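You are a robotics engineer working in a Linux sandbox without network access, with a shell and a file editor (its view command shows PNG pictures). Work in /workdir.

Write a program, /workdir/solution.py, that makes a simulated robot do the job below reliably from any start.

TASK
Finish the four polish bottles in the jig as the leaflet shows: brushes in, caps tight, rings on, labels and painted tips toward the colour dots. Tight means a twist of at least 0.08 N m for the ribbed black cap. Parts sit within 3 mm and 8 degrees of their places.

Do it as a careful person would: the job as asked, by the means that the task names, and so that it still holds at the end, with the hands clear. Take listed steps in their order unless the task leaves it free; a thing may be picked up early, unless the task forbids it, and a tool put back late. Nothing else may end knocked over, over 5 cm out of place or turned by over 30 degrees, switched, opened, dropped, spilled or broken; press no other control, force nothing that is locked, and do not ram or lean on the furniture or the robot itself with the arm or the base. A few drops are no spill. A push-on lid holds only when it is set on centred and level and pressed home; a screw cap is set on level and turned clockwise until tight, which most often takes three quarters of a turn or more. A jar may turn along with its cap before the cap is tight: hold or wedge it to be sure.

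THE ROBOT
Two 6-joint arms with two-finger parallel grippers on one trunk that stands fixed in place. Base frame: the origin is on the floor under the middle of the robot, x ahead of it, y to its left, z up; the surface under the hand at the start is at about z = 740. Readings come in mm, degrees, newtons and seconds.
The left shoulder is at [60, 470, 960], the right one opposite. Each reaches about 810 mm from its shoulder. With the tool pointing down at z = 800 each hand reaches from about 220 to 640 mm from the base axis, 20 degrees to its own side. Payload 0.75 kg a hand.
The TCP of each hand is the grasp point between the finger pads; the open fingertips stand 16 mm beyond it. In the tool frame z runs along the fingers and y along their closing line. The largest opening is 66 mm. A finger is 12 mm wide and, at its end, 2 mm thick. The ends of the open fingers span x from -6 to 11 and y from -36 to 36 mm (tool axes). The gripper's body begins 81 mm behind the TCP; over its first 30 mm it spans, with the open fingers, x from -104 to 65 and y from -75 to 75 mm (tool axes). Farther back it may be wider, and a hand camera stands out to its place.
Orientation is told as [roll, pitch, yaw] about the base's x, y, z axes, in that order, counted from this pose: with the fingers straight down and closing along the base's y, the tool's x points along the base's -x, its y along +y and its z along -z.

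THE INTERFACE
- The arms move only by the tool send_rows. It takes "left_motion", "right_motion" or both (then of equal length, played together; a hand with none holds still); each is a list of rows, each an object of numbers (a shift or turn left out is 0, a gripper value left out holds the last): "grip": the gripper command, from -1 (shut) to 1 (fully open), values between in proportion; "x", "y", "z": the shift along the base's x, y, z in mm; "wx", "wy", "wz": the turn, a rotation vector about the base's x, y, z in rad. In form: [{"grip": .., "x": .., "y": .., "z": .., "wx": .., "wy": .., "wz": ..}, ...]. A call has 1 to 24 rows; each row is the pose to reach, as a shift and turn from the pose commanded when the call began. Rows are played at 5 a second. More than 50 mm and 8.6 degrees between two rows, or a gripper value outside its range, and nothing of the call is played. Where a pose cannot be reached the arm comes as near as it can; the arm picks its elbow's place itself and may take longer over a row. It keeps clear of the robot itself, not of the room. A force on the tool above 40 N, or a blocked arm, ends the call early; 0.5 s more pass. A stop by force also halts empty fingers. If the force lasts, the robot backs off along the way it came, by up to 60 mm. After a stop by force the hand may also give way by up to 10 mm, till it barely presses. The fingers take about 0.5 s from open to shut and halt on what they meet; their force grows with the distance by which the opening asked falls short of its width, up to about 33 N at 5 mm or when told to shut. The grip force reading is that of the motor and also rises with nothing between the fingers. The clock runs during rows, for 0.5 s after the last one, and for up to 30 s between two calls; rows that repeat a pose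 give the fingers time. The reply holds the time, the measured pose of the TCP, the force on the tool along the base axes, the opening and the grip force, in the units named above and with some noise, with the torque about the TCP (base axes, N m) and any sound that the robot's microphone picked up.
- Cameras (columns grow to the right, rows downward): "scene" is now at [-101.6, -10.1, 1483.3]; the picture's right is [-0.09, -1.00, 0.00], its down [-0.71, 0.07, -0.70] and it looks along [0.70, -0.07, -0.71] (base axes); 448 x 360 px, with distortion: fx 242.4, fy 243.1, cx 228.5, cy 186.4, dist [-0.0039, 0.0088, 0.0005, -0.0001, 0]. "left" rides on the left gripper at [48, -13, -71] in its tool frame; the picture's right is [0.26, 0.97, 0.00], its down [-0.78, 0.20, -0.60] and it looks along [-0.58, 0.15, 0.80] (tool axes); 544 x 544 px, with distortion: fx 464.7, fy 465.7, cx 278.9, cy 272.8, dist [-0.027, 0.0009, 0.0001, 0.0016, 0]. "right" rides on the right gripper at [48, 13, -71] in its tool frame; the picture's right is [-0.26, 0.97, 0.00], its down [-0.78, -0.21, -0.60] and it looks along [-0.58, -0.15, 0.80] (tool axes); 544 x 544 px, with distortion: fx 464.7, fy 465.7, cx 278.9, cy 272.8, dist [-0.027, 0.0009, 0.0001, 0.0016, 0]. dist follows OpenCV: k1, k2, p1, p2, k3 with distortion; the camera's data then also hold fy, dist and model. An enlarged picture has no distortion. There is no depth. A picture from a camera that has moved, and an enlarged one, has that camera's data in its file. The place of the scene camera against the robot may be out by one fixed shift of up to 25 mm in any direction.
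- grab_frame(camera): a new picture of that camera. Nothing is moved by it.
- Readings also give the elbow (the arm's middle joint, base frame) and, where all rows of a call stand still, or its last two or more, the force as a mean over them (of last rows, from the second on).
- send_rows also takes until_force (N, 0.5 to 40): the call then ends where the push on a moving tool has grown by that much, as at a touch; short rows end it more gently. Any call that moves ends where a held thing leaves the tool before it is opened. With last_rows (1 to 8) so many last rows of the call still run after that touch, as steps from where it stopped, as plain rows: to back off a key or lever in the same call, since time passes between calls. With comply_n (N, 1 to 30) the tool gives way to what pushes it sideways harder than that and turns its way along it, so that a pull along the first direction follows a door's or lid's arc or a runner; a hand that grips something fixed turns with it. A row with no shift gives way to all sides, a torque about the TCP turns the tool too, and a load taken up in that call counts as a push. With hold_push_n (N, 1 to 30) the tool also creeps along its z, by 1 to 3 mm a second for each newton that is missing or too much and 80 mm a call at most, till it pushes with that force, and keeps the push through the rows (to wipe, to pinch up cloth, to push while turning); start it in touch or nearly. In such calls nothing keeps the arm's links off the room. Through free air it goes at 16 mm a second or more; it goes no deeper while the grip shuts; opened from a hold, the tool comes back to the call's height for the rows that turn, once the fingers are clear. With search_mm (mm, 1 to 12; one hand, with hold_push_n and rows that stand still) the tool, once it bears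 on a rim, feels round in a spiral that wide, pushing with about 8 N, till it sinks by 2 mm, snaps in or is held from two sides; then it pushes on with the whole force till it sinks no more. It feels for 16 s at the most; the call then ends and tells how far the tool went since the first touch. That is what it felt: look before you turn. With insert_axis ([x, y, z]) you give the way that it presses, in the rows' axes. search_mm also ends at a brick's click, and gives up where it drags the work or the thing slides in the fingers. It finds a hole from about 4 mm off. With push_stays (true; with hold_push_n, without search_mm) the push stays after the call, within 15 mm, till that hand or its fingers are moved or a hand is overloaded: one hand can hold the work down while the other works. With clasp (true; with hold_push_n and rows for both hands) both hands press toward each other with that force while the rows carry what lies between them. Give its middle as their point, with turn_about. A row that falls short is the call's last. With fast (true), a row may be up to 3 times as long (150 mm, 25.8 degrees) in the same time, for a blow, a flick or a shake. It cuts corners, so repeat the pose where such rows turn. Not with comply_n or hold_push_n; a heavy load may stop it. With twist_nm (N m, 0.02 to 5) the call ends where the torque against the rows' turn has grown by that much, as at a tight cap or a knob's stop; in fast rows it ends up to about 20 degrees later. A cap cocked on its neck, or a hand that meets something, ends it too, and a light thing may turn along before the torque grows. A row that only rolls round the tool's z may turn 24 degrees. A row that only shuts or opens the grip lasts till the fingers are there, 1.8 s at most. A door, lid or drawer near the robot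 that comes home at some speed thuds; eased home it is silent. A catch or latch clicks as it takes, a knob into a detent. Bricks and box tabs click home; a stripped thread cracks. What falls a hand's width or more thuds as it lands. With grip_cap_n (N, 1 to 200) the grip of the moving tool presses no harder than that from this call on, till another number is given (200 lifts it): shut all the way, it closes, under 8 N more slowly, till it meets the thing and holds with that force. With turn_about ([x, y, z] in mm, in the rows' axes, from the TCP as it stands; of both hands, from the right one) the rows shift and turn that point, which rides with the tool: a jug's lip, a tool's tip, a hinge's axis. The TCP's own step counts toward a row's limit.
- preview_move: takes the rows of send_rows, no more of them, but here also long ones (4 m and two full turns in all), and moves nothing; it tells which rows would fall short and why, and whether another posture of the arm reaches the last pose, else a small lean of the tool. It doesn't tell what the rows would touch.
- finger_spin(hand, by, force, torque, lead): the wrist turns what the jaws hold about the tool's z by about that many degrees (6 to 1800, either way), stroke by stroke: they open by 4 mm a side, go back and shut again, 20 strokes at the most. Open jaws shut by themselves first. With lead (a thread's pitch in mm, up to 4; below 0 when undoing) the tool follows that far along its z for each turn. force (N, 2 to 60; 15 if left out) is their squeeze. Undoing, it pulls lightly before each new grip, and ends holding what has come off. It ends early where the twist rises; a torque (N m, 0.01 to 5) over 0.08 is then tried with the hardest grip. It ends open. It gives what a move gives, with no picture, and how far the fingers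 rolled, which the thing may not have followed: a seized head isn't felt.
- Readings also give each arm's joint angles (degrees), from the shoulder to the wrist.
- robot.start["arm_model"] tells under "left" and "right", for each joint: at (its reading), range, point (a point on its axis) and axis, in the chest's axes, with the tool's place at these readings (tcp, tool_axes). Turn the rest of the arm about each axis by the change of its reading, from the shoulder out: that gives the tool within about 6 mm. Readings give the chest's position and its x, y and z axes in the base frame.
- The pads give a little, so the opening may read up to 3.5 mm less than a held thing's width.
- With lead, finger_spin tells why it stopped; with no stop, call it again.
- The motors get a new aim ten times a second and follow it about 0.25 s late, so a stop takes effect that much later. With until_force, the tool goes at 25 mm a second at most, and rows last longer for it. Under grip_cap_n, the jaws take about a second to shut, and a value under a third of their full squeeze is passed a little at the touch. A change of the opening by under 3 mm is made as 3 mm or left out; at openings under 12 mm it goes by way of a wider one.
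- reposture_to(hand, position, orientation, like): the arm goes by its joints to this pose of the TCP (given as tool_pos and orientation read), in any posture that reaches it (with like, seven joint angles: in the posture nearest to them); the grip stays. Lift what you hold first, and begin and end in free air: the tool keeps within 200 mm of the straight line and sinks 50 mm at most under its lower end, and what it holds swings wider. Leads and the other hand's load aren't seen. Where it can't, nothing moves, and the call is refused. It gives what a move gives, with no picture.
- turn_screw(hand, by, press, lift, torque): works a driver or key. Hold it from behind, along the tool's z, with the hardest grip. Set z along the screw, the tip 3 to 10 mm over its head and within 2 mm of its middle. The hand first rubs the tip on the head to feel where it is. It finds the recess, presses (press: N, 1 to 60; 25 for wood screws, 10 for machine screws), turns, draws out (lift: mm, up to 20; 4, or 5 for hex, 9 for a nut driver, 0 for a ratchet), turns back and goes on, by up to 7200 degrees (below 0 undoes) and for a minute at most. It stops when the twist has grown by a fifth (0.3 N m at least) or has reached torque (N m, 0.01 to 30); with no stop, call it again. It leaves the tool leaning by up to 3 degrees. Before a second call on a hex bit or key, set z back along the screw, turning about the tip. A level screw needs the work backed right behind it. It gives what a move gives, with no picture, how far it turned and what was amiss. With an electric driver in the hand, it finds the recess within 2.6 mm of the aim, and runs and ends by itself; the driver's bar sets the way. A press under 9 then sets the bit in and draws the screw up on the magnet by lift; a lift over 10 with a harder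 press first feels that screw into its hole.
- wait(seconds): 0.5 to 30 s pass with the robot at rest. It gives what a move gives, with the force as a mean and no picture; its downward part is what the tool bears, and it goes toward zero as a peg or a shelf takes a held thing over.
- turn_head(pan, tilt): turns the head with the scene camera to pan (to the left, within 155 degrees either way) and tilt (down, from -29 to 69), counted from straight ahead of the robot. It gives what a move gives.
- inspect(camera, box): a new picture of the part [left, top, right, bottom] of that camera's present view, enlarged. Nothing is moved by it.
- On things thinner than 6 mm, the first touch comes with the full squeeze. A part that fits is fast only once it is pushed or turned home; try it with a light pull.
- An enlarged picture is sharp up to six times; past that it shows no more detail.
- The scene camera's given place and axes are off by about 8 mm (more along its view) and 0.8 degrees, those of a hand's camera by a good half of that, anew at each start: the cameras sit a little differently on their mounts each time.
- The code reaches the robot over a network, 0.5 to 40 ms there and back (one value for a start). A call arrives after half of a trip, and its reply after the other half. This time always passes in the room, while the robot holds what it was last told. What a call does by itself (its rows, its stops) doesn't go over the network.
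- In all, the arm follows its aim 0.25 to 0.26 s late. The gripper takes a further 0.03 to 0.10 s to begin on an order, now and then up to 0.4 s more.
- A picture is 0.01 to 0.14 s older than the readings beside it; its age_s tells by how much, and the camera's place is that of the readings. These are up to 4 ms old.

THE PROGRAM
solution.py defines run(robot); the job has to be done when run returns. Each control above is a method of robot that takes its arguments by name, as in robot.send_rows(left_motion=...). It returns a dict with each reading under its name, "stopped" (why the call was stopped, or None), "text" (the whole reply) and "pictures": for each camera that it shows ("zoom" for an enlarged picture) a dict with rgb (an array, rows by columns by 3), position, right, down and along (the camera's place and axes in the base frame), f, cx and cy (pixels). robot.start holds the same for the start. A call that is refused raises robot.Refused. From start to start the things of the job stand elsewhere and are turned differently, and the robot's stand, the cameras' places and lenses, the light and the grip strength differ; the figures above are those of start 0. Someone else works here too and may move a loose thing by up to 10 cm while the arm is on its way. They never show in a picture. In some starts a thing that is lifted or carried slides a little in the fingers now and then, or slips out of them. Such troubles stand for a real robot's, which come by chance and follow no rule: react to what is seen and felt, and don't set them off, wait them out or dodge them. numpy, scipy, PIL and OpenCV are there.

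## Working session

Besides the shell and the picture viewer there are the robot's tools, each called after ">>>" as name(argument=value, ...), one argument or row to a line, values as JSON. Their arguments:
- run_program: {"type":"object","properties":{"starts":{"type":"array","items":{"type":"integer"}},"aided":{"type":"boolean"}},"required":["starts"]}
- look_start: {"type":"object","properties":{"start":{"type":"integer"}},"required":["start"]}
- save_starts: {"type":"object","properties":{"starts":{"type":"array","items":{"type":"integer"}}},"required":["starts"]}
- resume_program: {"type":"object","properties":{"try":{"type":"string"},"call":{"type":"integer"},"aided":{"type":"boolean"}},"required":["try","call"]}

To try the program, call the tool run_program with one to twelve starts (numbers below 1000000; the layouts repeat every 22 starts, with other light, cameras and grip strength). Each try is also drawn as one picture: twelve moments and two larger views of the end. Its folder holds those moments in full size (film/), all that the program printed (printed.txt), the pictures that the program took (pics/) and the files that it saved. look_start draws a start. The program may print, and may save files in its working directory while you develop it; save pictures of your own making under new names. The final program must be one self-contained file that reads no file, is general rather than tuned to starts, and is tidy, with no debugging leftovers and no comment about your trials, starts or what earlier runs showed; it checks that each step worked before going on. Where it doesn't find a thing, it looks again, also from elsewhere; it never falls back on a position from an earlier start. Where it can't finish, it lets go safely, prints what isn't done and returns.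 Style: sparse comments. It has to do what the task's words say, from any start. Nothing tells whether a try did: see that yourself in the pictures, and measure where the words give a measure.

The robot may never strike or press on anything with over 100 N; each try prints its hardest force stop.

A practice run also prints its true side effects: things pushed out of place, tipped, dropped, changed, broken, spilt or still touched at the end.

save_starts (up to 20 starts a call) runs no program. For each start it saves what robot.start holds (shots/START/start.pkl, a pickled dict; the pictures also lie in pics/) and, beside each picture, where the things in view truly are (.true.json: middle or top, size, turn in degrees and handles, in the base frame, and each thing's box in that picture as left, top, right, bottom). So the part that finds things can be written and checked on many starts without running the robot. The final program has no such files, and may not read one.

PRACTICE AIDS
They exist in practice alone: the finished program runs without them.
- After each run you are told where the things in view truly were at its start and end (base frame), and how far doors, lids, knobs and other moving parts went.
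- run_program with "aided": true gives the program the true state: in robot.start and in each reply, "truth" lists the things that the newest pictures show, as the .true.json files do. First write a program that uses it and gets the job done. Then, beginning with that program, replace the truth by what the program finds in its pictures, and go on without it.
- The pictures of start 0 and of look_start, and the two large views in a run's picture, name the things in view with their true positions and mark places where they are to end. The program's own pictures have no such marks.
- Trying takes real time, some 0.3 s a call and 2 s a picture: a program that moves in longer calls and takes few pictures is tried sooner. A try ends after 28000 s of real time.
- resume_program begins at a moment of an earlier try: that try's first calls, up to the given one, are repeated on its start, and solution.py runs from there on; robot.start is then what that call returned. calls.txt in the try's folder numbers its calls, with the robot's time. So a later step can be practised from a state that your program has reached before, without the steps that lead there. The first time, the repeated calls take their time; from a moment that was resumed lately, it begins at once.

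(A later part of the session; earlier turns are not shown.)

```bash
cd /workdir && cat src/45_grasps.py src/00_base.py
```

```text
# ------------------------------------------------------------------ grasps

TILTS = np.arange(-135, 136, 9)
HOVER = 50.0
STAND_OFF = pose(Z * -45)


def pinches(shape, closings, width, holds):
    """Tool poses in the thing's frame for each closing line and each (contact, depth, cost)."""
    axes = np.array([turn(y * tilt) @ np.stack([np.cross(y, z), y, z], 1)
                     for y in closings for z in [X if abs(y[2]) > 0.5 else -Z]
                     for tilt in (around(9) if abs(y[2]) > 0.5 else TILTS)])
    found = []
    for contact, depth, cost in holds:
        tools = poses_from(np.array(contact) - axes @ (PAD[0], 0, depth), axes)
        points = carried(tools, finger_points(width + 1.5))
        clear = np.min([solid.distance(points).min(1) for solid in shape.solids], 0) > 0
        found.append((tools[clear], np.full(clear.sum(), width), np.full(clear.sum(), float(cost))))
    return found


@functools.cache
def grasps(kind):
    """Tool poses in the part's frame, the widths that they hold and how much they are to be avoided."""
    def level(*azimuths):
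        return [turn(Z * azimuth) @ X for azimuth in azimuths]

    if kind == "bottle":
        shape = bottle(None)
        found = (pinches(shape, level(*around(90)), 28.0, [(Z * 3, 9.5, 0), (Z * -3, 8, 0.2), (Z * 5, 12, 0.6)])
                 + pinches(shape, level(*around(15)), 12.4, [(Z * 18.5, 12, 2.0)])
                 + pinches(shape, (Z, -Z), 48.0, [(Z * 0, 9, 1.0)]))
    elif kind == "cap":
        found = (pinches(CAP, level(*around(15)), 19.8, [(Z * 5, 7, 0), (Z * 2, 11, 0.3)])
                 + pinches(CAP, (Z, -Z), 36.0, [(Z * 0, 10, 1.0)]))
        for tools, _, costs in found:
            costs += 1.5 * (angle(tools[:, :3, :3] @ (LENS - PAD), Z) < 10)  # seen end on, its tilt would not show
    elif kind == "ring":
        found = []
        for azimuth in range(-48, 49, 12):
            skew = abs(azimuth) / 70
            holds = [(Z * 0, 12.7, skew), (Z * 1.5, 13, skew + 0.5), (Z * 2.5, 14, skew + 1.2)]
            found += pinches(ring(None), level(azimuth, azimuth + 180), 28.0, holds)
        found += pinches(ring(None), (Y, -Y), 50.6, [((0, -11.3, 4), 10.5, 5.0)])
    else:
        found = pinches(BRUSH, level(*around(15)), 9.0, [(Z * 20.5, 11.5, 0), (Z * 21.5, 13, 0.4), (Z * 21, 14.5, 1.5)])
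        for tools, _, costs in found:
            costs += 3.5 * (tools[:, 2, 0] > 0.2)  # the head would hide the stem from the hand's camera
    return tuple(np.concatenate(column) for column in zip(*found))


def hand_points(opening):
    return np.vstack([finger_points(opening), HAND_BODY])


def hull(points):
    return points[ConvexHull(points).vertices]


def hemmed(tools, costs, bodies):
    """The costs of tool poses, raised where the back of the hand comes near something."""
    ok = np.isfinite(costs)
    spare = room(tools[ok], HAND_BODY[::3], bodies, 20)
    costs[ok] += np.where(spare < 6, np.inf, 2 * ramp(spare, 20, 6))
    return costs


def strain(arm, tools, rise=25.0):
    """How awkward tool poses are; infinite if they, or those somewhat above, are out of reach."""
    q, above = arm.joints(tools), arm.joints(shifted(tools, Z * np.array(rise)[..., None]))
    spare = np.minimum(q - JOINT_LOW, JOINT_HIGH - q)
    tilt = angle(tools[..., :3, 2], -Z)
    cost = (ramp(spare, 15, 0).sum(-1) + 2 * ramp(above[..., 2], 38, 24) + (tilt / 50) ** 2
            + ramp(tools[..., 2, 0], 0, -0.7) + np.abs(q[..., 5]) / 400 + np.abs(q[..., 3]) / 90)
    ok = within_limits(q) & within_limits(above) & (tilt < 75)
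    ok[ok] = (tools[ok][:, 2, :3] @ hull(hand_points(20)).T).min(1) + tools[ok][:, 2, 3] > TABLE + 1
    return np.where(ok, cost, np.inf)


def blindness(arm, tools):
    """How badly the hand's camera looks down on what the fingers hold."""
    slant = angle(tools[..., :3, :3] @ (arm.mount()[:3, 3] - PAD), Z)
    return np.where(slant > 62, np.inf, 2 * ramp(slant, 42, 62))


def crowding(tool, width, bodies, back):
    """The best opening for coming to a pose from that far back, and how tight it is; infinite if it hits."""
    best = (np.inf, None)
    poses = np.array([tool] + [shifted(tool, Z * 5 + back * share) for share in (0, 0.3, 0.6, 1)])
    for extra in (16, 8):
        opening = min(width + extra, 66)
        d = distances(carried(poses, hand_points(opening)), bodies, 12)
        if d.min() > 0.5:
            fine = len(finger_points(opening))
            cost = 1.5 * ramp(d[1:, :fine].min(), 5.5, 0) + 2 * ramp(d[:, fine:].min(), 12, 0) + 0.8 * (extra < 10)
            best = min(best, (cost, opening), key=lambda option: option[0])
            if cost < 0.8:
                break
    return best


def resting(part, spot, R):
    T = pose((*spot, 0), R)
    return shifted(T, Z * (TABLE - apply(T, part.shape.points)[:, 2].min()))


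def stages(part, spots):
    """Poses in which a part can be put down for a new grasp."""
    kinds = [np.eye(3)] * (part.kind != "brush")
    if part.kind == "cap" and part.T[2, 2] < -0.7:
        kinds.append(turn(X * 180))
    if part.kind == "brush" or (part.kind != "ring" and part.T[2, 2] < 0.7):
        lowest = min(range(4), key=lambda k: quarter(part.T, k)[2, 0])
        kinds.append(turn(Y * 90) @ turn(Z * -90 * lowest))
    return np.array([resting(part, spot, turn(Z * yaw) @ R) for spot in spots for R in kinds for yaw in around(18)])


class Move:
    """One grasp and the pose to which it carries the part."""

    def __init__(self, arm, reach, grasp, width, opening, target, final, cost):
        self.arm, self.reach, self.grasp, self.width, self.opening = arm, reach, grasp, width, opening
        self.target, self.final, self.cost = target, final, cost


def plan_move(arm, part, goals, spots, bodies, rise, slant=0.0, direct=True):
    """The first move of the cheapest way to one of the goals, or None. The grasp may be askew by the slant."""
    tools, widths, flaws = grasps(part.kind)
    if max(part.tries, part.grasped) > 3:  # after failures, other directions get their turn
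        flaws = flaws + 1 + np.sin(tools[:, :3, 2] @ np.random.default_rng(part.tries + part.grasped).normal(0, 3, 3))
    askew = [np.eye(4)] if not slant else [inv(part.T) @ moved(part.T, np.r_[0, 0, 0, axis * slant])
                                           for axis in (X, -X, Y, -Y, Z, -Z)]
    targets = np.concatenate([goals, stages(part, spots).reshape(-1, 4, 4)])
    final = np.arange(len(targets)) < len(goals)
    poses = targets[:, None] @ tools
    heights, weights = np.where(final, HOVER, 25)[:, None], np.where(final, 1.5, 0.7)[:, None]
    placing = hemmed(poses, weights * strain(arm, poses, heights), bodies)
    placing[final] += blindness(arm, poses[final])
    onward = np.where(final, 0, np.inf)
    for _ in range(2):
        onward[~final] = (placing[~final] + flaws + (placing + onward[:, None]).min(0)).min(1) + 2.5
    if not direct:
        onward[final] = np.inf
    placing = placing + onward[:, None]
    poses = part.T @ np.array(askew)[:, None] @ tools
    picking = np.where(within_limits(arm.joints(poses @ STAND_OFF)), strain(arm, poses, rise) + flaws, np.inf)
    total = picking + placing.min(0)
    best = None
    for variant, i in zip(*np.unravel_index(np.argsort(total, axis=None)[:500], total.shape)):
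        if total[variant, i] >= (best.cost if best else np.inf):
            break
        reach = askew[variant] @ tools[i]
        tool = part.T @ reach
        tight, opening = crowding(tool, widths[i] + slant / 3, bodies, -tool[:3, 2] * 40)
        for k in np.argsort(placing[:, i])[:6 * (opening is not None)]:
            cost = picking[variant, i] + tight + placing[k, i]
            if cost < (best.cost if best else np.inf):
                cost += crowding(targets[k] @ tools[i], widths[i] - 6, bodies, Z * 40)[0]
            if cost < (best.cost if best else np.inf):
                best = Move(arm, reach, tools[i], widths[i], opening, targets[k], final[k], cost)
    return best


# ------------------------------------------------------- drawing the jig near

SHOULDERS = np.array([(60, 470), (60, -470)])
JIG_RIM = np.vstack([grid(np.linspace(-150, 150, 9), (-33, 33)), grid((-150, 150), (0,))])


def plane(states, points):
    """Points of the jig for states of x, y and yaw in radians."""
    c, s = np.cos(states[..., None, 2]), np.sin(states[..., None, 2])
    x, y = points[..., 0], points[..., 1]
    return np.stack([c * x - s * y, s * x + c * y], -1) + states[..., None, :2]


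def state_of(T):
    return np.r_[T[:2, 3], np.radians(heading(T[:3, 0]))]


def remoteness(states):
    """By how many millimetres the jig misses a place where the arms can work upright over all its pockets."""
    pockets = plane(states, POCKETS)
    reach = norm(pockets[..., None, :] - SHOULDERS)
    return (np.maximum(reach.min(-1).max(-1) - 555, 0) + np.maximum(reach.max((-1, -2)) - 645, 0)
            + np.maximum(305 - pockets[..., 0].min(-1), 0))


def dragged(states, pins, ends, spin_radius, steps=10):
    """The states through which the jig slides while a pin in it is drawn straight to a point."""
    track = []
    for left in range(steps, 0, -1):
        arm = plane(states, pins[:, None])[:, 0] - states[:, :2]
        step = (ends - states[:, :2] - arm) / left
        shift = ((spin_radius ** 2 * step + arm * np.sum(arm * step, 1, keepdims=True))
                 / (spin_radius ** 2 + np.sum(arm ** 2, 1, keepdims=True)))
        states = states + np.c_[shift, (arm[:, 0] * shift[:, 1] - arm[:, 1] * shift[:, 0]) / spin_radius ** 2]
        track.append(states)
    return np.array(track)


def clearance_from(bodies):
    """A function that tells, for states of the jig, how far it is from the bodies."""
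    taken = np.ones((300, 400), np.uint8)
    for body in bodies:
        for solid in body.shape.solids:
            stamp(taken, (apply(body.T, solid.points)[:, 1::-1] + (600, 0)) / 3, 0)
    free = cv2.distanceTransform(taken, cv2.DIST_L2, 3) * 3

    def clearance(states):
        cells = np.int32((plane(states, JIG_RIM) + (0, 600)) / 3 + 0.5)
        return free[np.clip(cells[..., 0], 0, 299), np.clip(cells[..., 1], 0, 399)].min(-1)

    return clearance


def cheapest(states, costs, count=30):
    """The numbers of the cheapest states that differ from each other, the best first."""
    order = np.argsort(costs)
    _, distinct = np.unique(np.round(states[order] / (35, 35, 0.3)), axis=0, return_index=True)
    return order[np.sort(distinct)[:count]]


def plan_pull(T, slots, bodies):
    """The first of the pulls that bring the jig near: the arm's number, the pocket and where it is drawn to."""
    clearance = clearance_from(bodies)
    steps = np.vstack([circle(length, 0, 24) for length in (30, 55, 85, 120, 160, 200)])[:, :2]
    states, spent, firsts, best = state_of(T)[None], np.zeros(1), None, (np.inf, None)
    for _ in range(4):
        parent, slot, step = np.int32(grid(range(len(states)), slots, range(len(steps)))).T
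        starts = plane(states[parent], POCKETS[slot, None])[:, 0]
        ends = starts + steps[step]
        reach = np.maximum(*(norm(points[:, None] - SHOULDERS) for points in (starts, ends)))
        keep = (reach.min(1) < 650) & (starts[:, 0] > 222) & (ends[:, 0] > 250) & (ends[:, 0] < 580)
        parent, slot, step, ends, reach = (column[keep] for column in (parent, slot, step, ends, reach))
        tracks = np.array([dragged(states[parent], POCKETS[slot], ends, radius) for radius in (80, 110)])
        squeeze = np.maximum(np.minimum(clearance(states)[parent], 18) - clearance(tracks), 0).mean(1).max(0)
        spent = (spent[parent] + 12 + 0.04 * norm(steps[step]) + 12 * squeeze + 0.3 * np.maximum(reach.min(1) - 600, 0)
                 + 40 * np.abs(tracks[0, -1, :, 2] - tracks[1, -1, :, 2]))
        firsts = np.c_[reach.argmin(1), slot, ends] if firsts is None else firsts[parent]
        states = tracks[:, -1].mean(0)
        total = spent + 1.5 * remoteness(states)
        beam = cheapest(states, total)
        if not len(beam):
            break
        best = min(best, (total[beam[0]], firsts[beam[0]]), key=lambda option: option[0])
        states, spent, firsts = states[beam], spent[beam], firsts[beam]
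    if best[1] is None:
        raise Trouble("the jig is out of reach")
    return int(best[1][0]), int(best[1][1]), best[1][2:]
"""Finish four polish bottles in the jig: bottles, brushes, caps, rings.

Lengths are in mm, angles in degrees, poses are 4 x 4 matrices in the base frame.
"""
import functools
import itertools
import os

for _name in ("OMP_NUM_THREADS", "OPENBLAS_NUM_THREADS"):
    os.environ.setdefault(_name, "1")

import cv2
import numpy as np
from scipy.linalg import block_diag
from scipy.spatial import ConvexHull
from scipy.spatial.transform import Rotation

cv2.setNumThreads(1)

TABLE = 740.0
COLOURS = ("pink", "teal", "purple", "orange")
X, Y, Z = np.eye(3)


class Trouble(Exception):
    """A step did not work and has to be planned again."""


# ---------------------------------------------------------------- geometry

def norm(v):
    return np.linalg.norm(v, axis=-1)


def unit(v):
    return v / np.maximum(norm(v), 1e-9)[..., None]


def turn(vec):
    return cv2.Rodrigues(np.radians(np.asarray(vec, float)))[0]


def turn_of(R):
    return np.degrees(Rotation.from_matrix(R).as_rotvec())


def angle(a, b):
    return np.degrees(np.arccos(np.clip(np.sum(unit(a) * unit(b), -1), -1, 1)))


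def heading(v):
    return np.degrees(np.arctan2(v[..., 1], v[..., 0]))


def wrap(a, period=360):
    return (a + period / 2) % period - period / 2


def pose(p=(0, 0, 0), R=None):
    T = np.eye(4)
    T[:3, 3] = p
    if R is not None:
        T[:3, :3] = R
    return T


def flat(x, y, z, yaw):
    return pose((x, y, z), turn(Z * yaw))


def inv(T):
    return pose(-T[:3, :3].T @ T[:3, 3], T[:3, :3].T)


def apply(T, points):
    return np.asarray(points, float) @ T[:3, :3].T + T[:3, 3]


def shifted(T, d):
    T = T.copy()
    T[..., :3, 3] += d
    return T


def moved(T, step, about=None):
    """T after a shift step[:3] and a turn step[3:] about a point."""
    about = T[:3, 3] if about is None else about
    R = turn(step[3:])
    return pose(R @ (T[:3, 3] - about) + about + step[:3], R @ T[:3, :3])


def gap(A, B, about=None):
    """The step that takes B to A."""
    about = B[:3, 3] if about is None else about
    D = A @ inv(B)
    return np.r_[apply(D, about) - about, turn_of(D[:3, :3])]


def screws(axes, through, about):
    """Motion of a point for one degree about each axis, as columns."""
    axes = np.asarray(axes, float)
    return np.hstack([np.radians(np.cross(axes, about - np.asarray(through))), axes]).T


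def slides(axes):
    axes = np.asarray(axes, float)
    return np.hstack([axes, 0 * axes]).T


def frame_with_z(z, x_hint=X):
    z = unit(np.asarray(z, float))
    x = x_hint - z * (x_hint @ z)
    x = unit(x if norm(x) > 1e-3 else np.cross(Y, z))
    return np.stack([x, np.cross(z, x), z], 1)


def grid(*axes):
    return np.stack(np.meshgrid(*axes, indexing="ij"), -1).reshape(-1, len(axes)).astype(float)


def spread(*sigmas):
    return np.diag(np.square(np.array(sigmas, float)))


# -------------------------------------------------------------- kinematics

DOWN = np.diag([-1.0, 1.0, -1.0])
UPPER_ARM = np.array([59.55, 0.0, 300.0])
FOREARM, HAND = 300.0, 199.7
JOINT_LOW = np.array([-170, -35, 24, -100, 14, -166.0])
JOINT_HIGH = np.array([170, 67, 170, 100, 119, 166.0])


def chain(q):
    """Tool pose, joint places and joint axes, counted from the shoulder."""
    R1 = turn(Z * q[0])
    R2 = R1 @ turn(Y * q[1])
    R3 = R2 @ turn(Y * q[2])
    R4 = R3 @ turn(Z * q[3])
    R5 = R4 @ turn(Y * q[4])
    R6 = R5 @ turn(Z * q[5])
    elbow = R2 @ UPPER_ARM
    wrist = elbow + FOREARM * R3[:, 2]
    places = np.array([0 * Z, 0 * Z, elbow, wrist, wrist, wrist])
    axes = np.array([Z, R1[:, 1], R1[:, 1], R3[:, 2], R4[:, 1], R5[:, 2]])
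    return pose(wrist + HAND * R6[:, 2], R6), places, axes


def joints_for(T):
    """Joint angles for one or many tool poses; NaN where out of reach."""
    R = T[..., :3, :3]
    w = T[..., :3, 3] - HAND * R[..., 2]
    a = norm(UPPER_ARM)
    c = (norm(w) ** 2 - a * a - FOREARM ** 2) / (2 * a * FOREARM)
    bend = np.arccos(np.where(np.abs(c) <= 1, c, np.nan))
    crank = np.arctan2(UPPER_ARM[0], UPPER_ARM[2])
    q0 = np.arctan2(w[..., 1], w[..., 0])
    q1 = (np.arctan2(norm(w[..., :2]), w[..., 2]) - crank
          - np.arctan2(FOREARM * np.sin(bend), a + FOREARM * np.cos(bend)))
    q2 = bend + crank
    c0, s0, c1, s1 = np.cos(q0), np.sin(q0), np.cos(q1 + q2), np.sin(q1 + q2)
    M = np.stack([np.stack([c0 * c1, s0 * c1, -s1], -1), np.stack([-s0, c0, 0 * c0], -1),
                  np.stack([c0 * s1, s0 * s1, c1], -1)], -2) @ R
    return np.degrees(np.stack([q0, q1, q2, np.arctan2(M[..., 1, 2], M[..., 0, 2]),
                                np.arccos(np.clip(M[..., 2, 2], -1, 1)),
                                np.arctan2(M[..., 2, 1], -M[..., 2, 0])], -1))


def within_limits(q):
    return np.all((q >= JOINT_LOW) & (q <= JOINT_HIGH), -1)


def aim(azimuth, tilt=0.0, roll=0.0):
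    """Tool axes that lean from straight down toward an azimuth."""
    return turn(Z * azimuth) @ turn(-Y * tilt) @ DOWN @ turn(Z * roll)
```

```bash
cd /workdir && cat src/50_bench.py; sed -n 205,305p src/60_job.py
```

```text
# -------------------------------------------------------- looking and moving

class Part(Body):
    """A thing to be placed. It is oriented once its label or its open end is known."""

    def __init__(self, shape, T):
        super().__init__(shape, T)
        self.kind, self.colour = shape.name, shape.tone
        self.located, self.oriented = False, self.kind in ("ring", "brush")
        self.slot, self.done, self.tries, self.grasped, self.views = None, False, 0, 0, []

    @property
    def racked(self):
        return self.kind == "brush" and self.slot is None and self.T[2, 2] > 0.9


AREA = Shape("area", [Solid(lathe((120, 0), (120, 10)))])


def shape_of(kind, slot):
    return {"bottle": bottle(COLOURS[slot]), "ring": ring(COLOURS[slot]), "cap": CAP, "brush": BRUSH}[kind]


class Bench:
    """The robot, what it knows of the things on the table, and how it gets about."""

    def __init__(self, robot):
        self.robot = robot
        self.head = Head(robot)
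        self.arms = self.left, self.right = Arm(robot, "left"), Arm(robot, "right")
        self.calibration = Calibration([self.head, *self.arms])
        self.jig, self.boards, self.parts, self.fixtures = None, [], [], [STAND]
        self.limits = np.array([(200, -450), (790, 540)], float)
        self.random, self.lost, self.trouble = np.random.default_rng(0), None, None
        self.disproved, self.doubted = [], []

    def supports(self):
        return self.boards + [self.jig] * (self.jig is not None)

    def things(self, *but):
        held = [arm.load for arm in self.arms]
        return [body for body in self.supports() + self.parts if body not in (*but, *held)]

    def obstacles(self, *but):
        return self.fixtures + self.things(*but)

    def nearer(self, at):
        return min(self.arms, key=lambda arm: norm(at - arm.shoulder))

    # ---- moving

    def riders(self, arm):
        """Points of the hand and its load."""
        load = [apply(arm.held, arm.load.shape.surface)] if arm.load else []
        return np.vstack([hand_points(arm.opening), *load])

    def travel(self, arm, q, hold):
        if not np.isfinite(q).all():
            raise Trouble("out of reach")
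        groups = [self.obstacles()] + [[CLUTTER]] * (arm.load is None)
        if not arm.follow(arm.sweep(*route(arm, q, self.riders(arm), groups)), hold=hold):
            raise Trouble(f"the {arm.name} arm was stopped: {arm.stopped}")

    def go(self, arm, q, hold=2):
        self.park(self.right if arm is self.left else self.left, 330)
        self.travel(arm, q, hold)

    def park(self, arm, unless_beyond=np.inf):
        T = pose((300, 450 * arm.side, 930), aim(-10 * arm.side))
        if arm.tool()[1, 3] * arm.side < unless_beyond and norm(arm.miss(T)) > 30:
            self.travel(arm, arm.joints(T), 0)

    def overlook(self, at, span):
        """A picture by the scene camera with the arms out of the way."""
        for arm in self.arms:
            self.park(arm)
        return self.head.look(np.array(at, float), span)

    def watch(self, arm, body, earlier=(), wanted=None, slant=42, distances=(170, 220, 280)):
        """Looks at a thing from a new side, if possible from one of the wanted directions."""
        q, poses, eyes = (np.concatenate(column) for column in
                          zip(*[viewpoints(arm, body.at, distance) for distance in distances]))
        toward = unit(eyes - body.at)
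        cost = np.abs(angle(toward, Z) - slant) / 25 + norm(eyes - body.at) / 200 + norm(q - arm.q) / 250
        cost += ramp(q[:, 2], 36, 24) + 0.3 * self.random.random(len(cost))
        for view in earlier:
            cost += 2 * ramp(angle(toward, view.eye - body.at), 55, 10)
        if wanted is not None:
            cost += 3 * ramp((toward @ wanted.T).max(1), 0.6, 0.2)
        order = np.argsort(cost)[:600]
        order = order[room(poses[order], hand_points(66), self.obstacles() + [CLUTTER], 15) > 12][:60]
        if not len(order):
            raise Trouble(f"no view of the {body.shape.name}")
        points = apply(body.T, body.shape.surface[::7])
        best = min(order, key=lambda i: cost[i] + 4 * hidden(eyes[i], points, self.things(body)).mean())
        if arm.opening < 60:
            arm.set_opening(66, 1)
        self.go(arm, q[best])
        return arm.look(body.at, body.shape.radius + 35)

    def scan(self, at):
        return self.watch(self.nearer(at), Body(AREA, pose(at)), distances=(300,))

    # ---- landmarks

    def find_jig(self, near=None):
        """Looks for the jig with the scene camera and, failing that, with the hands' cameras."""
        places = [near] * (near is not None) + [(520, 40), (350, 0), (520, 200), (520, -150)]
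        last = self.jig.T if self.jig else None
        filled = [part.slot for part in self.parts if part.kind == "bottle" and part.slot is not None]
        for count, at in enumerate(places + [(260, 0), (260, -150), (260, 150), (420, 0)] * bool(self.jig)):
            at = np.r_[at, JIG_TOP]
            view = self.overlook(at, 190) if count < len(places) else self.scan(at)
            for T in [spot_jig(view)] + [last, spot_jig(view, filled=filled)] * bool(filled):
                if T is not None:
                    self.jig = self.jig or Body(JIG, T)
                    self.put_jig(T)
                    self.calibration.mark(self.jig)
                    if self.sight_jig(self.head.look(self.jig.at, 165) if count < len(places) else view, learn=True):
                        return
            if last is not None:
                self.put_jig(last)
        raise Trouble("the jig is not in sight")

    def put_jig(self, T):
        self.jig.T = flat(*T[:2, 3], JIG_TOP, heading(T[:3, 0]))
        for part in self.parts:
            if part.slot is not None:
                part.T = self.jig.T @ part.seat

    def sight_jig(self, view, hiding=(), learn=False):
        """The fit of the jig in a picture, or None. It goes into the calibration or else into the jig's pose."""
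        cov = view.camera.doubt(view.q, self.jig.at) + spread(6, 6, 1.5, 0.1, 0.1, 2)
        others = self.things(self.jig) + list(hiding)
        fit = max((Fit([view], JIG, self.jig.T, cov, others, reach, start) for start, reach in
                   ((spot_jig(view, self.jig.T, cov), 2.5), (None, 6), (None, 14))), key=lambda fit: fit.score)
        if fit.score < (0.6 if fit.count >= 40 else 0.75) or fit.count < 20:
            return None
        if learn:
            self.calibration.add(view, fit, self.jig)
        self.put_jig(self.jig.T if learn else fit.T)
        return fit

    def sight_fingers(self, arm):
        """Finds how the camera sits on the hand from where the fingers show."""
        def worth(fit):
            points, normals, _ = outline(view, fit.shape, fit.T)
            return fit.score - sample(view.tone("black"), (view.project(points) + 5 * normals)[None]).mean()

        arm.set_opening(50)
        view = arm.look()
        shape, tool = view.screens.pop().shape, arm.tool()
        fits = [Fit([view], shape, tool, spread(6, 6, 6, 0.5, 0.5, 0.5), (), 3.5, tool @ pose(d))
                for d in grid(*[range(-12, 13, 6)] * 3)]
        fit = max((fit for fit in fits if fit.score > 0.85), key=worth, default=None)
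        if fit and fit.score > 0.92:
            self.calibration.add(view, fit)
            arm.sighted = True
        arm.set_opening(66, 1)

    def calibrate(self, arm, count):
        """Looks at the jig, each time from where the arm's pose is least certain."""
        if arm.opening < 60:
            arm.set_opening(66, 1)
        for _ in range(2 * count + 1):
            options = []
            for along, distance in ((-50, 170), (50, 170), (0, 240)):
                at = apply(self.jig.T, (along, 0, 0))
                q, poses, eyes = viewpoints(arm, at, distance)
                across = np.abs(poses[:, :3, 1] @ self.jig.T[:3, 0])
                keep = np.flatnonzero((across < 0.75) & (eyes[:, 2] > at[2] + 0.55 * distance))
                keep = self.random.permutation(keep)[:60]
                keep = keep[room(poses[keep], hand_points(66), self.obstacles() + [CLUTTER]) > 28]
                options += [(np.linalg.slogdet(arm.doubt(q[i], at))[1] - norm(q[i] - arm.q) / 150, q[i]) for i in keep]
            if not options:
                break
            self.go(arm, max(options, key=lambda option: option[0])[1])
            if not arm.sighted:
                self.sight_fingers(arm)
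            count -= bool(self.sight_jig(arm.look(), learn=True))
            if count <= 0 and arm.sighted:
                break
        if count > 0:
            raise Trouble(f"the {arm.name} hand gets no good view of the jig")

    def find_board(self, shape, side):
        last = next((board for board in self.boards if board.shape is shape), None)
        if last:
            fit = Fit([self.overlook(last.at, 160)], shape, last.T, spread(4, 4, 2, 0.3, 0.3, 1), [self.jig], 3)
            if fit.score > 0.45 and norm(gap(fit.T, last.T)) < 8:
                return last
        for at, span in (((580, 290 * side), 200), ((520, 250 * side), 260), ((640, 330 * side), 260)):
            fit = spot_board(self.overlook((*at, TABLE), span), shape, [self.jig], last)
            if fit:
                view = self.head.look(fit.T[:3, 3], 160)
                fit = Fit([view], shape, fit.T, spread(8, 8, 4, 0.5, 0.5, 2), [self.jig], 5)
                board = Body(shape, flat(*fit.T[:2, 3], TABLE + 8, heading(fit.T[:3, 0])))
                self.calibration.mark(board)
                self.calibration.add(view, fit, board)
                return board
        if not last:
            raise Trouble("a board is not in sight")
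        return last

    def find_boards(self):
        """Finds the two boards and, from them, the leaflet behind, the other job to the right and the wall."""
        self.boards = [self.find_board(BOTTLE_BOARD, 1), self.find_board(BRUSH_BOARD, -1)]
        rack = self.boards[1]
        self.parts = [part for part in self.parts if not part.racked]
        self.parts += [Part(BRUSH, pose(at)) for at in racked_brushes(self.head.look(rack.at, 160), rack.T)]
        if len(self.fixtures) == 1:
            (back, left), right = self.boards[0].at[:2] + (164, 30), rack.at[1] - 205
            leaflet = np.vstack([grid((x, 950), (-700, left), [z]) for x, z in ((back, TABLE), (back + 130, 1000))])
            self.fixtures += [Body(Shape("fixture", [Solid(leaflet)]), np.eye(4)),
                              fixture((200, 800), (-700, right - 15), (700, 830)),
                              fixture((-200, 950), (left + 285, 900), (700, 1400))]
            self.limits = np.array([(120, right), (back + 40, left + 260)])

    def sight_boards(self, view):
        """Corrects the boards, and the loose things around them, by the edges in a close picture."""
        for board in self.boards:
            fit = max((Fit([view], board.shape, board.T, spread(5, 5, 1, 0.2, 0.2, 1), self.things(board), reach)
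                       for reach in (4, 10)), key=lambda fit: fit.score)
            if fit.score > 0.6 and fit.count >= 14:
                change = flat(*fit.T[:2, 3], board.at[2], heading(fit.T[:3, 0])) @ inv(board.T)
                near = [part for part in self.parts if part.slot is None and norm(part.at - board.at) < 200]
                for body in near + [board]:
                    body.T = change @ body.T

    # ---- parts

    def seek(self, view, shape, most):
        """Adds things of that shape where the picture has patches of its tone that nothing known accounts for."""
        tried, found = [], []
        thick = int(10 * view.scale(view.on_level(view.size / 2, TABLE))) if shape is CAP else 1
        tone, least, largest, span = ("black", 12, 130, 0) if shape is BRUSH else (shape.tone, 110, 5000, 24)
        for _ in range(most):
            known = [apply(body.T, solid.points) for body in self.parts for solid in body.shape.solids
                     if tone in (solid.tone, "black")]
            known += [apply(self.jig.T, mark.points) for mark in JIG.marks[1:]]
            uv, area = view.blobs(tone, 12, known, thick)
            places = view.on_level(uv, TABLE + 18)
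            size = area / view.scale(places) ** 2
            inside = np.all((places[:, :2] > self.limits[0]) & (places[:, :2] < self.limits[1]), 1)
            for place in places[inside & (size > least) & (size < largest)]:
                if all(norm(place - other) > 4 for other, _ in tried):
                    tried.append((place, detect([view], shape, place, span, self.things(), self.supports())))
            fits = [fit for _, fit in tried if fit and fit.score > 0.5 and fit.count > 25
                    and all(norm(fit.T[:3, 3] - part.at) > 15 for part in self.parts + self.disproved
                            if (part.kind, part.colour) == (shape.name, shape.tone))]
            if not fits:
                break
            found.append(Part(shape, max(fits, key=lambda fit: fit.score).T))
            self.parts.append(found[-1])
        return found

    def missing(self, kind=None):
        """Shapes of the things not yet found, with their numbers."""
        wanted = [(shape_of(kind, slot), 1) for kind in ("bottle", "ring") for slot in range(4)]
        wanted += [(CAP, 4), (BRUSH, 4)]
        counts = [(shape, count - sum((part.kind, part.colour) == (shape.name, shape.tone) for part in self.parts))
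                  for shape, count in wanted]
        return [(shape, count) for shape, count in counts if count > 0 and kind in (None, shape.name)]

    def survey(self, kind=None):
        """Looks over the table till all the things, or those of one kind, are found."""
        self.find_boards()
        left, right = (board.at[:2] for board in self.boards)
        tiles = [left, right - (40, 20), (560, 30), (340, -230), (340, 270), (320, 20), (660, -260), (600, 430)]
        for at in [self.lost] * (self.lost is not None) + tiles:
            wanted = self.missing(kind)
            view = wanted and self.overlook((*at, TABLE + 15), 165)
            for shape, count in wanted:
                self.seek(view, shape, count)
        for board, kinds in zip(self.boards, (("bottle", "ring"), ("cap",))):
            wanted = [(shape, count) for shape, count in self.missing(kind) if shape.name in kinds]
            view = wanted and self.scan(board.at)
            for shape, count in wanted:
                self.seek(view, shape, count)

    def search(self, kind):
        """Looks for things of one kind with the hands' cameras, first around the place where one was lost."""
        places = grid((230, 370, 510, 650), range(-350, 491, 140), [TABLE + 10])
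        if self.lost is not None:
            places = np.vstack([np.r_[self.lost, TABLE + 10], places[np.argsort(norm(places[:, :2] - self.lost))]])
        wanted = self.missing(kind)
        for at in places:
            view = self.scan(at)
            if any([self.seek(view, shape, count) for shape, count in wanted]):
                return

    def reconsider(self, kind):
        """Looks once more, also at the places where a close look has found nothing."""
        self.disproved = []
        self.survey(kind)

    def locate(self, part):
        """Measures a loose part from two or more sides, till its label or its open end is known."""
        arm, shape, views = self.nearer(part.at), part.shape, []
        others, signs, fit = self.things(part), np.zeros(4), None
        for _ in range(4):
            wanted = None
            if not part.oriented and fit:
                wanted = (np.array([-quarter(part.T, k)[:3, 1] for k in range(4) if signs[k] > -0.5])
                          if part.kind == "bottle" else np.outer((-1, 1), part.T[:3, 2]))
                if len(views) >= 2 and wanted[:, 2].max() < -0.5:
                    break
            views.insert(0, self.watch(arm, part, views, wanted))
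            self.sight_boards(views[0])
            span = 8 if fit else 16
            fit = (detect_racked(views, part.at, span, self.boards[1]) if part.racked
                   else detect(views, shape, part.at, span, others, self.supports(), [part.T]))
            if not fit or fit.score < 0.4:
                fit = None
                if len(views) >= 2:
                    break
                continue
            if part.racked:
                step = fit.T[:3, 3] - part.at
                for body in [self.boards[1]] + [other for other in self.parts if other.racked]:
                    body.T = shifted(body.T, step * (1, 1, 0))
            part.T, part.oriented = fit.T, part.kind in ("ring", "brush")
            signs = self.orient(part, views, fit.poses)
            if len(views) >= 2 and part.oriented and fit.score > 0.6:
                break
        if not fit or fit.score < 0.5:
            self.parts.remove(part)
            self.disproved.append(part)
            self.lost = part.at[:2]
            raise Trouble(f"the {part.kind} is not where it was seen")
        part.located, part.views = True, views

    def orient(self, part, views, poses):
        """Turns the part's frame to where the pictures show the label or the open end."""
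        others = self.things(part)
        if part.kind == "cap":
            signs = sum(bore_signs(view, T, others) for view, T in zip(views, poses))
            part.oriented = abs(signs[0] - signs[1]) > 0.6
            part.T = turned_over(part.T) if signs[1] > signs[0] + 0.1 else part.T
        elif part.kind == "bottle":
            signs = sum(label_signs(view, T, part.colour, others) for view, T in zip(views, poses))
            best, second = np.sort(signs)[:-3:-1]
            part.oriented = best - second > 0.6 and best > -0.3
            if part.oriented:
                part.T = quarter(part.T, signs.argmax())
        else:
            return None
        return signs

        part, tool = arm.load, arm.tool() if tool is None else tool
        axes = block_diag(tool[:3, :3], tool[:3, :3])
        cov = axes @ spread(3, 0.5, 3, 1.5, 6, 1.5) @ axes.T
        steps = [np.r_[0, 0, 0, Y * swing] for swing in range(-77, 78, 7)]
        steps += [np.r_[x, 0, z, 0, 0, 0] for x, z, _ in circle(7, 0, 6)]
        fit = max([fit_from(np.zeros(6), 2)] + [fit_from(step, 4.5) for step in steps], key=lambda fit: fit.worth)
        if fit.worth < (0.6 if part.kind == "brush" else 0.45):
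            return None
        arm.held = inv(tool) @ fit.T
        return fit

    def show_load(self, arm):
        """Turns the side of the fingers to the scene camera and measures the load in its picture."""
        at = np.array([380, 150 * arm.side, 930])
        tools, sight = poses_from(at, POSTURES), unit(self.head.place(None)[:3, 3] - at) @ POSTURES
        costs = strain(arm, tools) - 6 * np.abs(sight[:, 1]) + 10 * ramp(sight[:, 2], -0.35, -0.6)
        self.go(arm, arm.joints(tools[costs.argmin()]))
        view = self.head.look(at, 70)
        hand = Fit([view], fingers(arm.opening), arm.tool(), spread(4, 4, 4, 0.7, 0.7, 0.7), (), 8)
        view.screens = [Body(hand.shape, hand.T)]
        return hand.score > 0.5 and self.sight_load(arm, view, hand.T)

    # ---- putting it down

    def lower(self, arm, T, point, beyond=2.0, press=6.0):
        """Goes down till a little beyond a pose or till it bears on something; tells how far it fell short."""
        for count in range(24):
            miss, push = arm.miss(T, point), arm.push()
            if miss[2] > beyond or push > press or (push > 2 and arm.force[2] > 14):
                break
            step = min(np.clip(-miss[2] / 2, 2.5, 4 + 2 * count), press + 2 - push) + max(-push, 0) / 2
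            if not arm.nudge(np.r_[miss[:2] * 0.5 * (push < 3), -step, miss[3:] * 0.3], point, int(step / 3) + 1):
                break
        return -arm.miss(T, point)[2]

    def let_go(self, arm):
        part = arm.load
        part.T, arm.load = arm.tool() @ arm.held, None
        arm.nudge(np.r_[0, 0, max(arm.push(), 0) + 3, 0, 0, 0])
        arm.set_opening(arm.opening + 13, 2)
        self.lift(arm, 45)

    def easiest(self, arm, targets):
        """That one of the poses to which the held part is brought most easily."""
        tools = targets @ inv(arm.held)
        costs = strain(arm, tools) + np.minimum(strain(arm, tools, HOVER), 20)
        if np.isinf(costs.min(initial=np.inf)):
            raise Trouble(f"the {arm.load.kind} cannot be put there with this grasp")
        costs += 6 * (arm.load.tries > 0) * self.random.random(len(costs))
        best = np.argsort(costs)[:8]
        tight = [crowding(tool, arm.opening - 5, self.obstacles(), Z * 40)[0] for tool in tools[best]]
        return targets[best[np.argmin(costs[best] / 2 + np.minimum(tight, 9))]]

    def set_down(self, arm, target=None):
        part = arm.load
        if target is None:
            spots, R = self.spots(arm, part), (arm.tool() @ arm.held)[:3, :3]
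            targets = stages(part, spots)
            if np.isinf(strain(arm, targets @ inv(arm.held)).min()):
                targets = np.array([resting(part, spot, turn(Z * yaw) @ R) for spot in spots for yaw in around(18)])
            target = self.easiest(arm, targets)
        self.go(arm, arm.joints(shifted(target @ inv(arm.held), Z * 25)))
        self.sight_load(arm, arm.look())
        tool = target @ inv(arm.held)
        arm.line(shifted(tool, Z * 7))
        self.lower(arm, tool, arm.held[:3, 3], 3, 4)
        self.let_go(arm)
        R = frame_with_z(target[:3, 2] * (1, 1, 0) + X / 10, Z) if part.kind == "brush" else target[:3, :3]
        part.T = resting(part, part.at[:2], R)
        part.located = part.oriented and part.kind != "brush"

    def sight_stack(self, view, slot, hiding=()):
        """The pose that a picture gives to the place of a slot's bottle, or None."""
        seen = self.sight_jig(view, hiding)
        if not seen:
            return None
        base = self.placed("bottle", slot)
        if not base:
            return seen.T @ pose(BOTTLE_SEATS[slot])
        others = self.things(base) + list(hiding)
        fit = Fit([view], base.shape, seen.T @ base.seat, spread(1, 1, 0.3, 0.3, 0.3, 2.5), others, 2.5)
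        return fit.T if fit.score > 0.5 else seen.T @ base.seat

    def outlook(self, arm, gate, slot):
        """Joint angles near a pose at which the slot and enough of the jig show past the fingers and their load."""
        own = np.vstack([circle(r, z, 8, POCKETS[slot]) for r, z in ((15, 20), (6, 32), (20, 0))])
        marks = apply(self.jig.T, np.vstack([own] + [mark.points for mark in JIG.marks]))
        shifts = np.vstack([Z * 8] + [circle(r, z, 8) for r, z in ((22, 12), (44, 18), (44, 45), (70, 45))])
        tools = poses_from(gate[:3, 3] + shifts, gate[:3, :3])
        q, costs = arm.joints(tools), norm(shifts) / 200 + 0.3 * arm.load.tries * self.random.random(len(tools))
        costs += 5 * ramp(room(tools, self.riders(arm), self.obstacles()), 8, 4) + 10 * ~within_limits(q)
        for i, tool in enumerate(tools):
            screens = [Body(fingers(arm.opening), tool), Body(arm.load.shape, tool @ arm.held), STAND]
            shown = np.all(np.abs(arm.pixel(apply(arm.tool() @ inv(tool), marks)) / arm.size - 0.5) < 0.5, 1)
            shown &= ~hidden(apply(tool, arm.mount()[:3, 3]), marks, screens)
            costs[i] += 1 - shown[:len(own)].mean() + ramp(shown[len(own):].sum(), 130, 50)
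        return q[costs.argmin()]

    def rock(self, arm, T, point):
        """Keeps a light push on a part that has snagged and works it sideways till it sinks on."""
```

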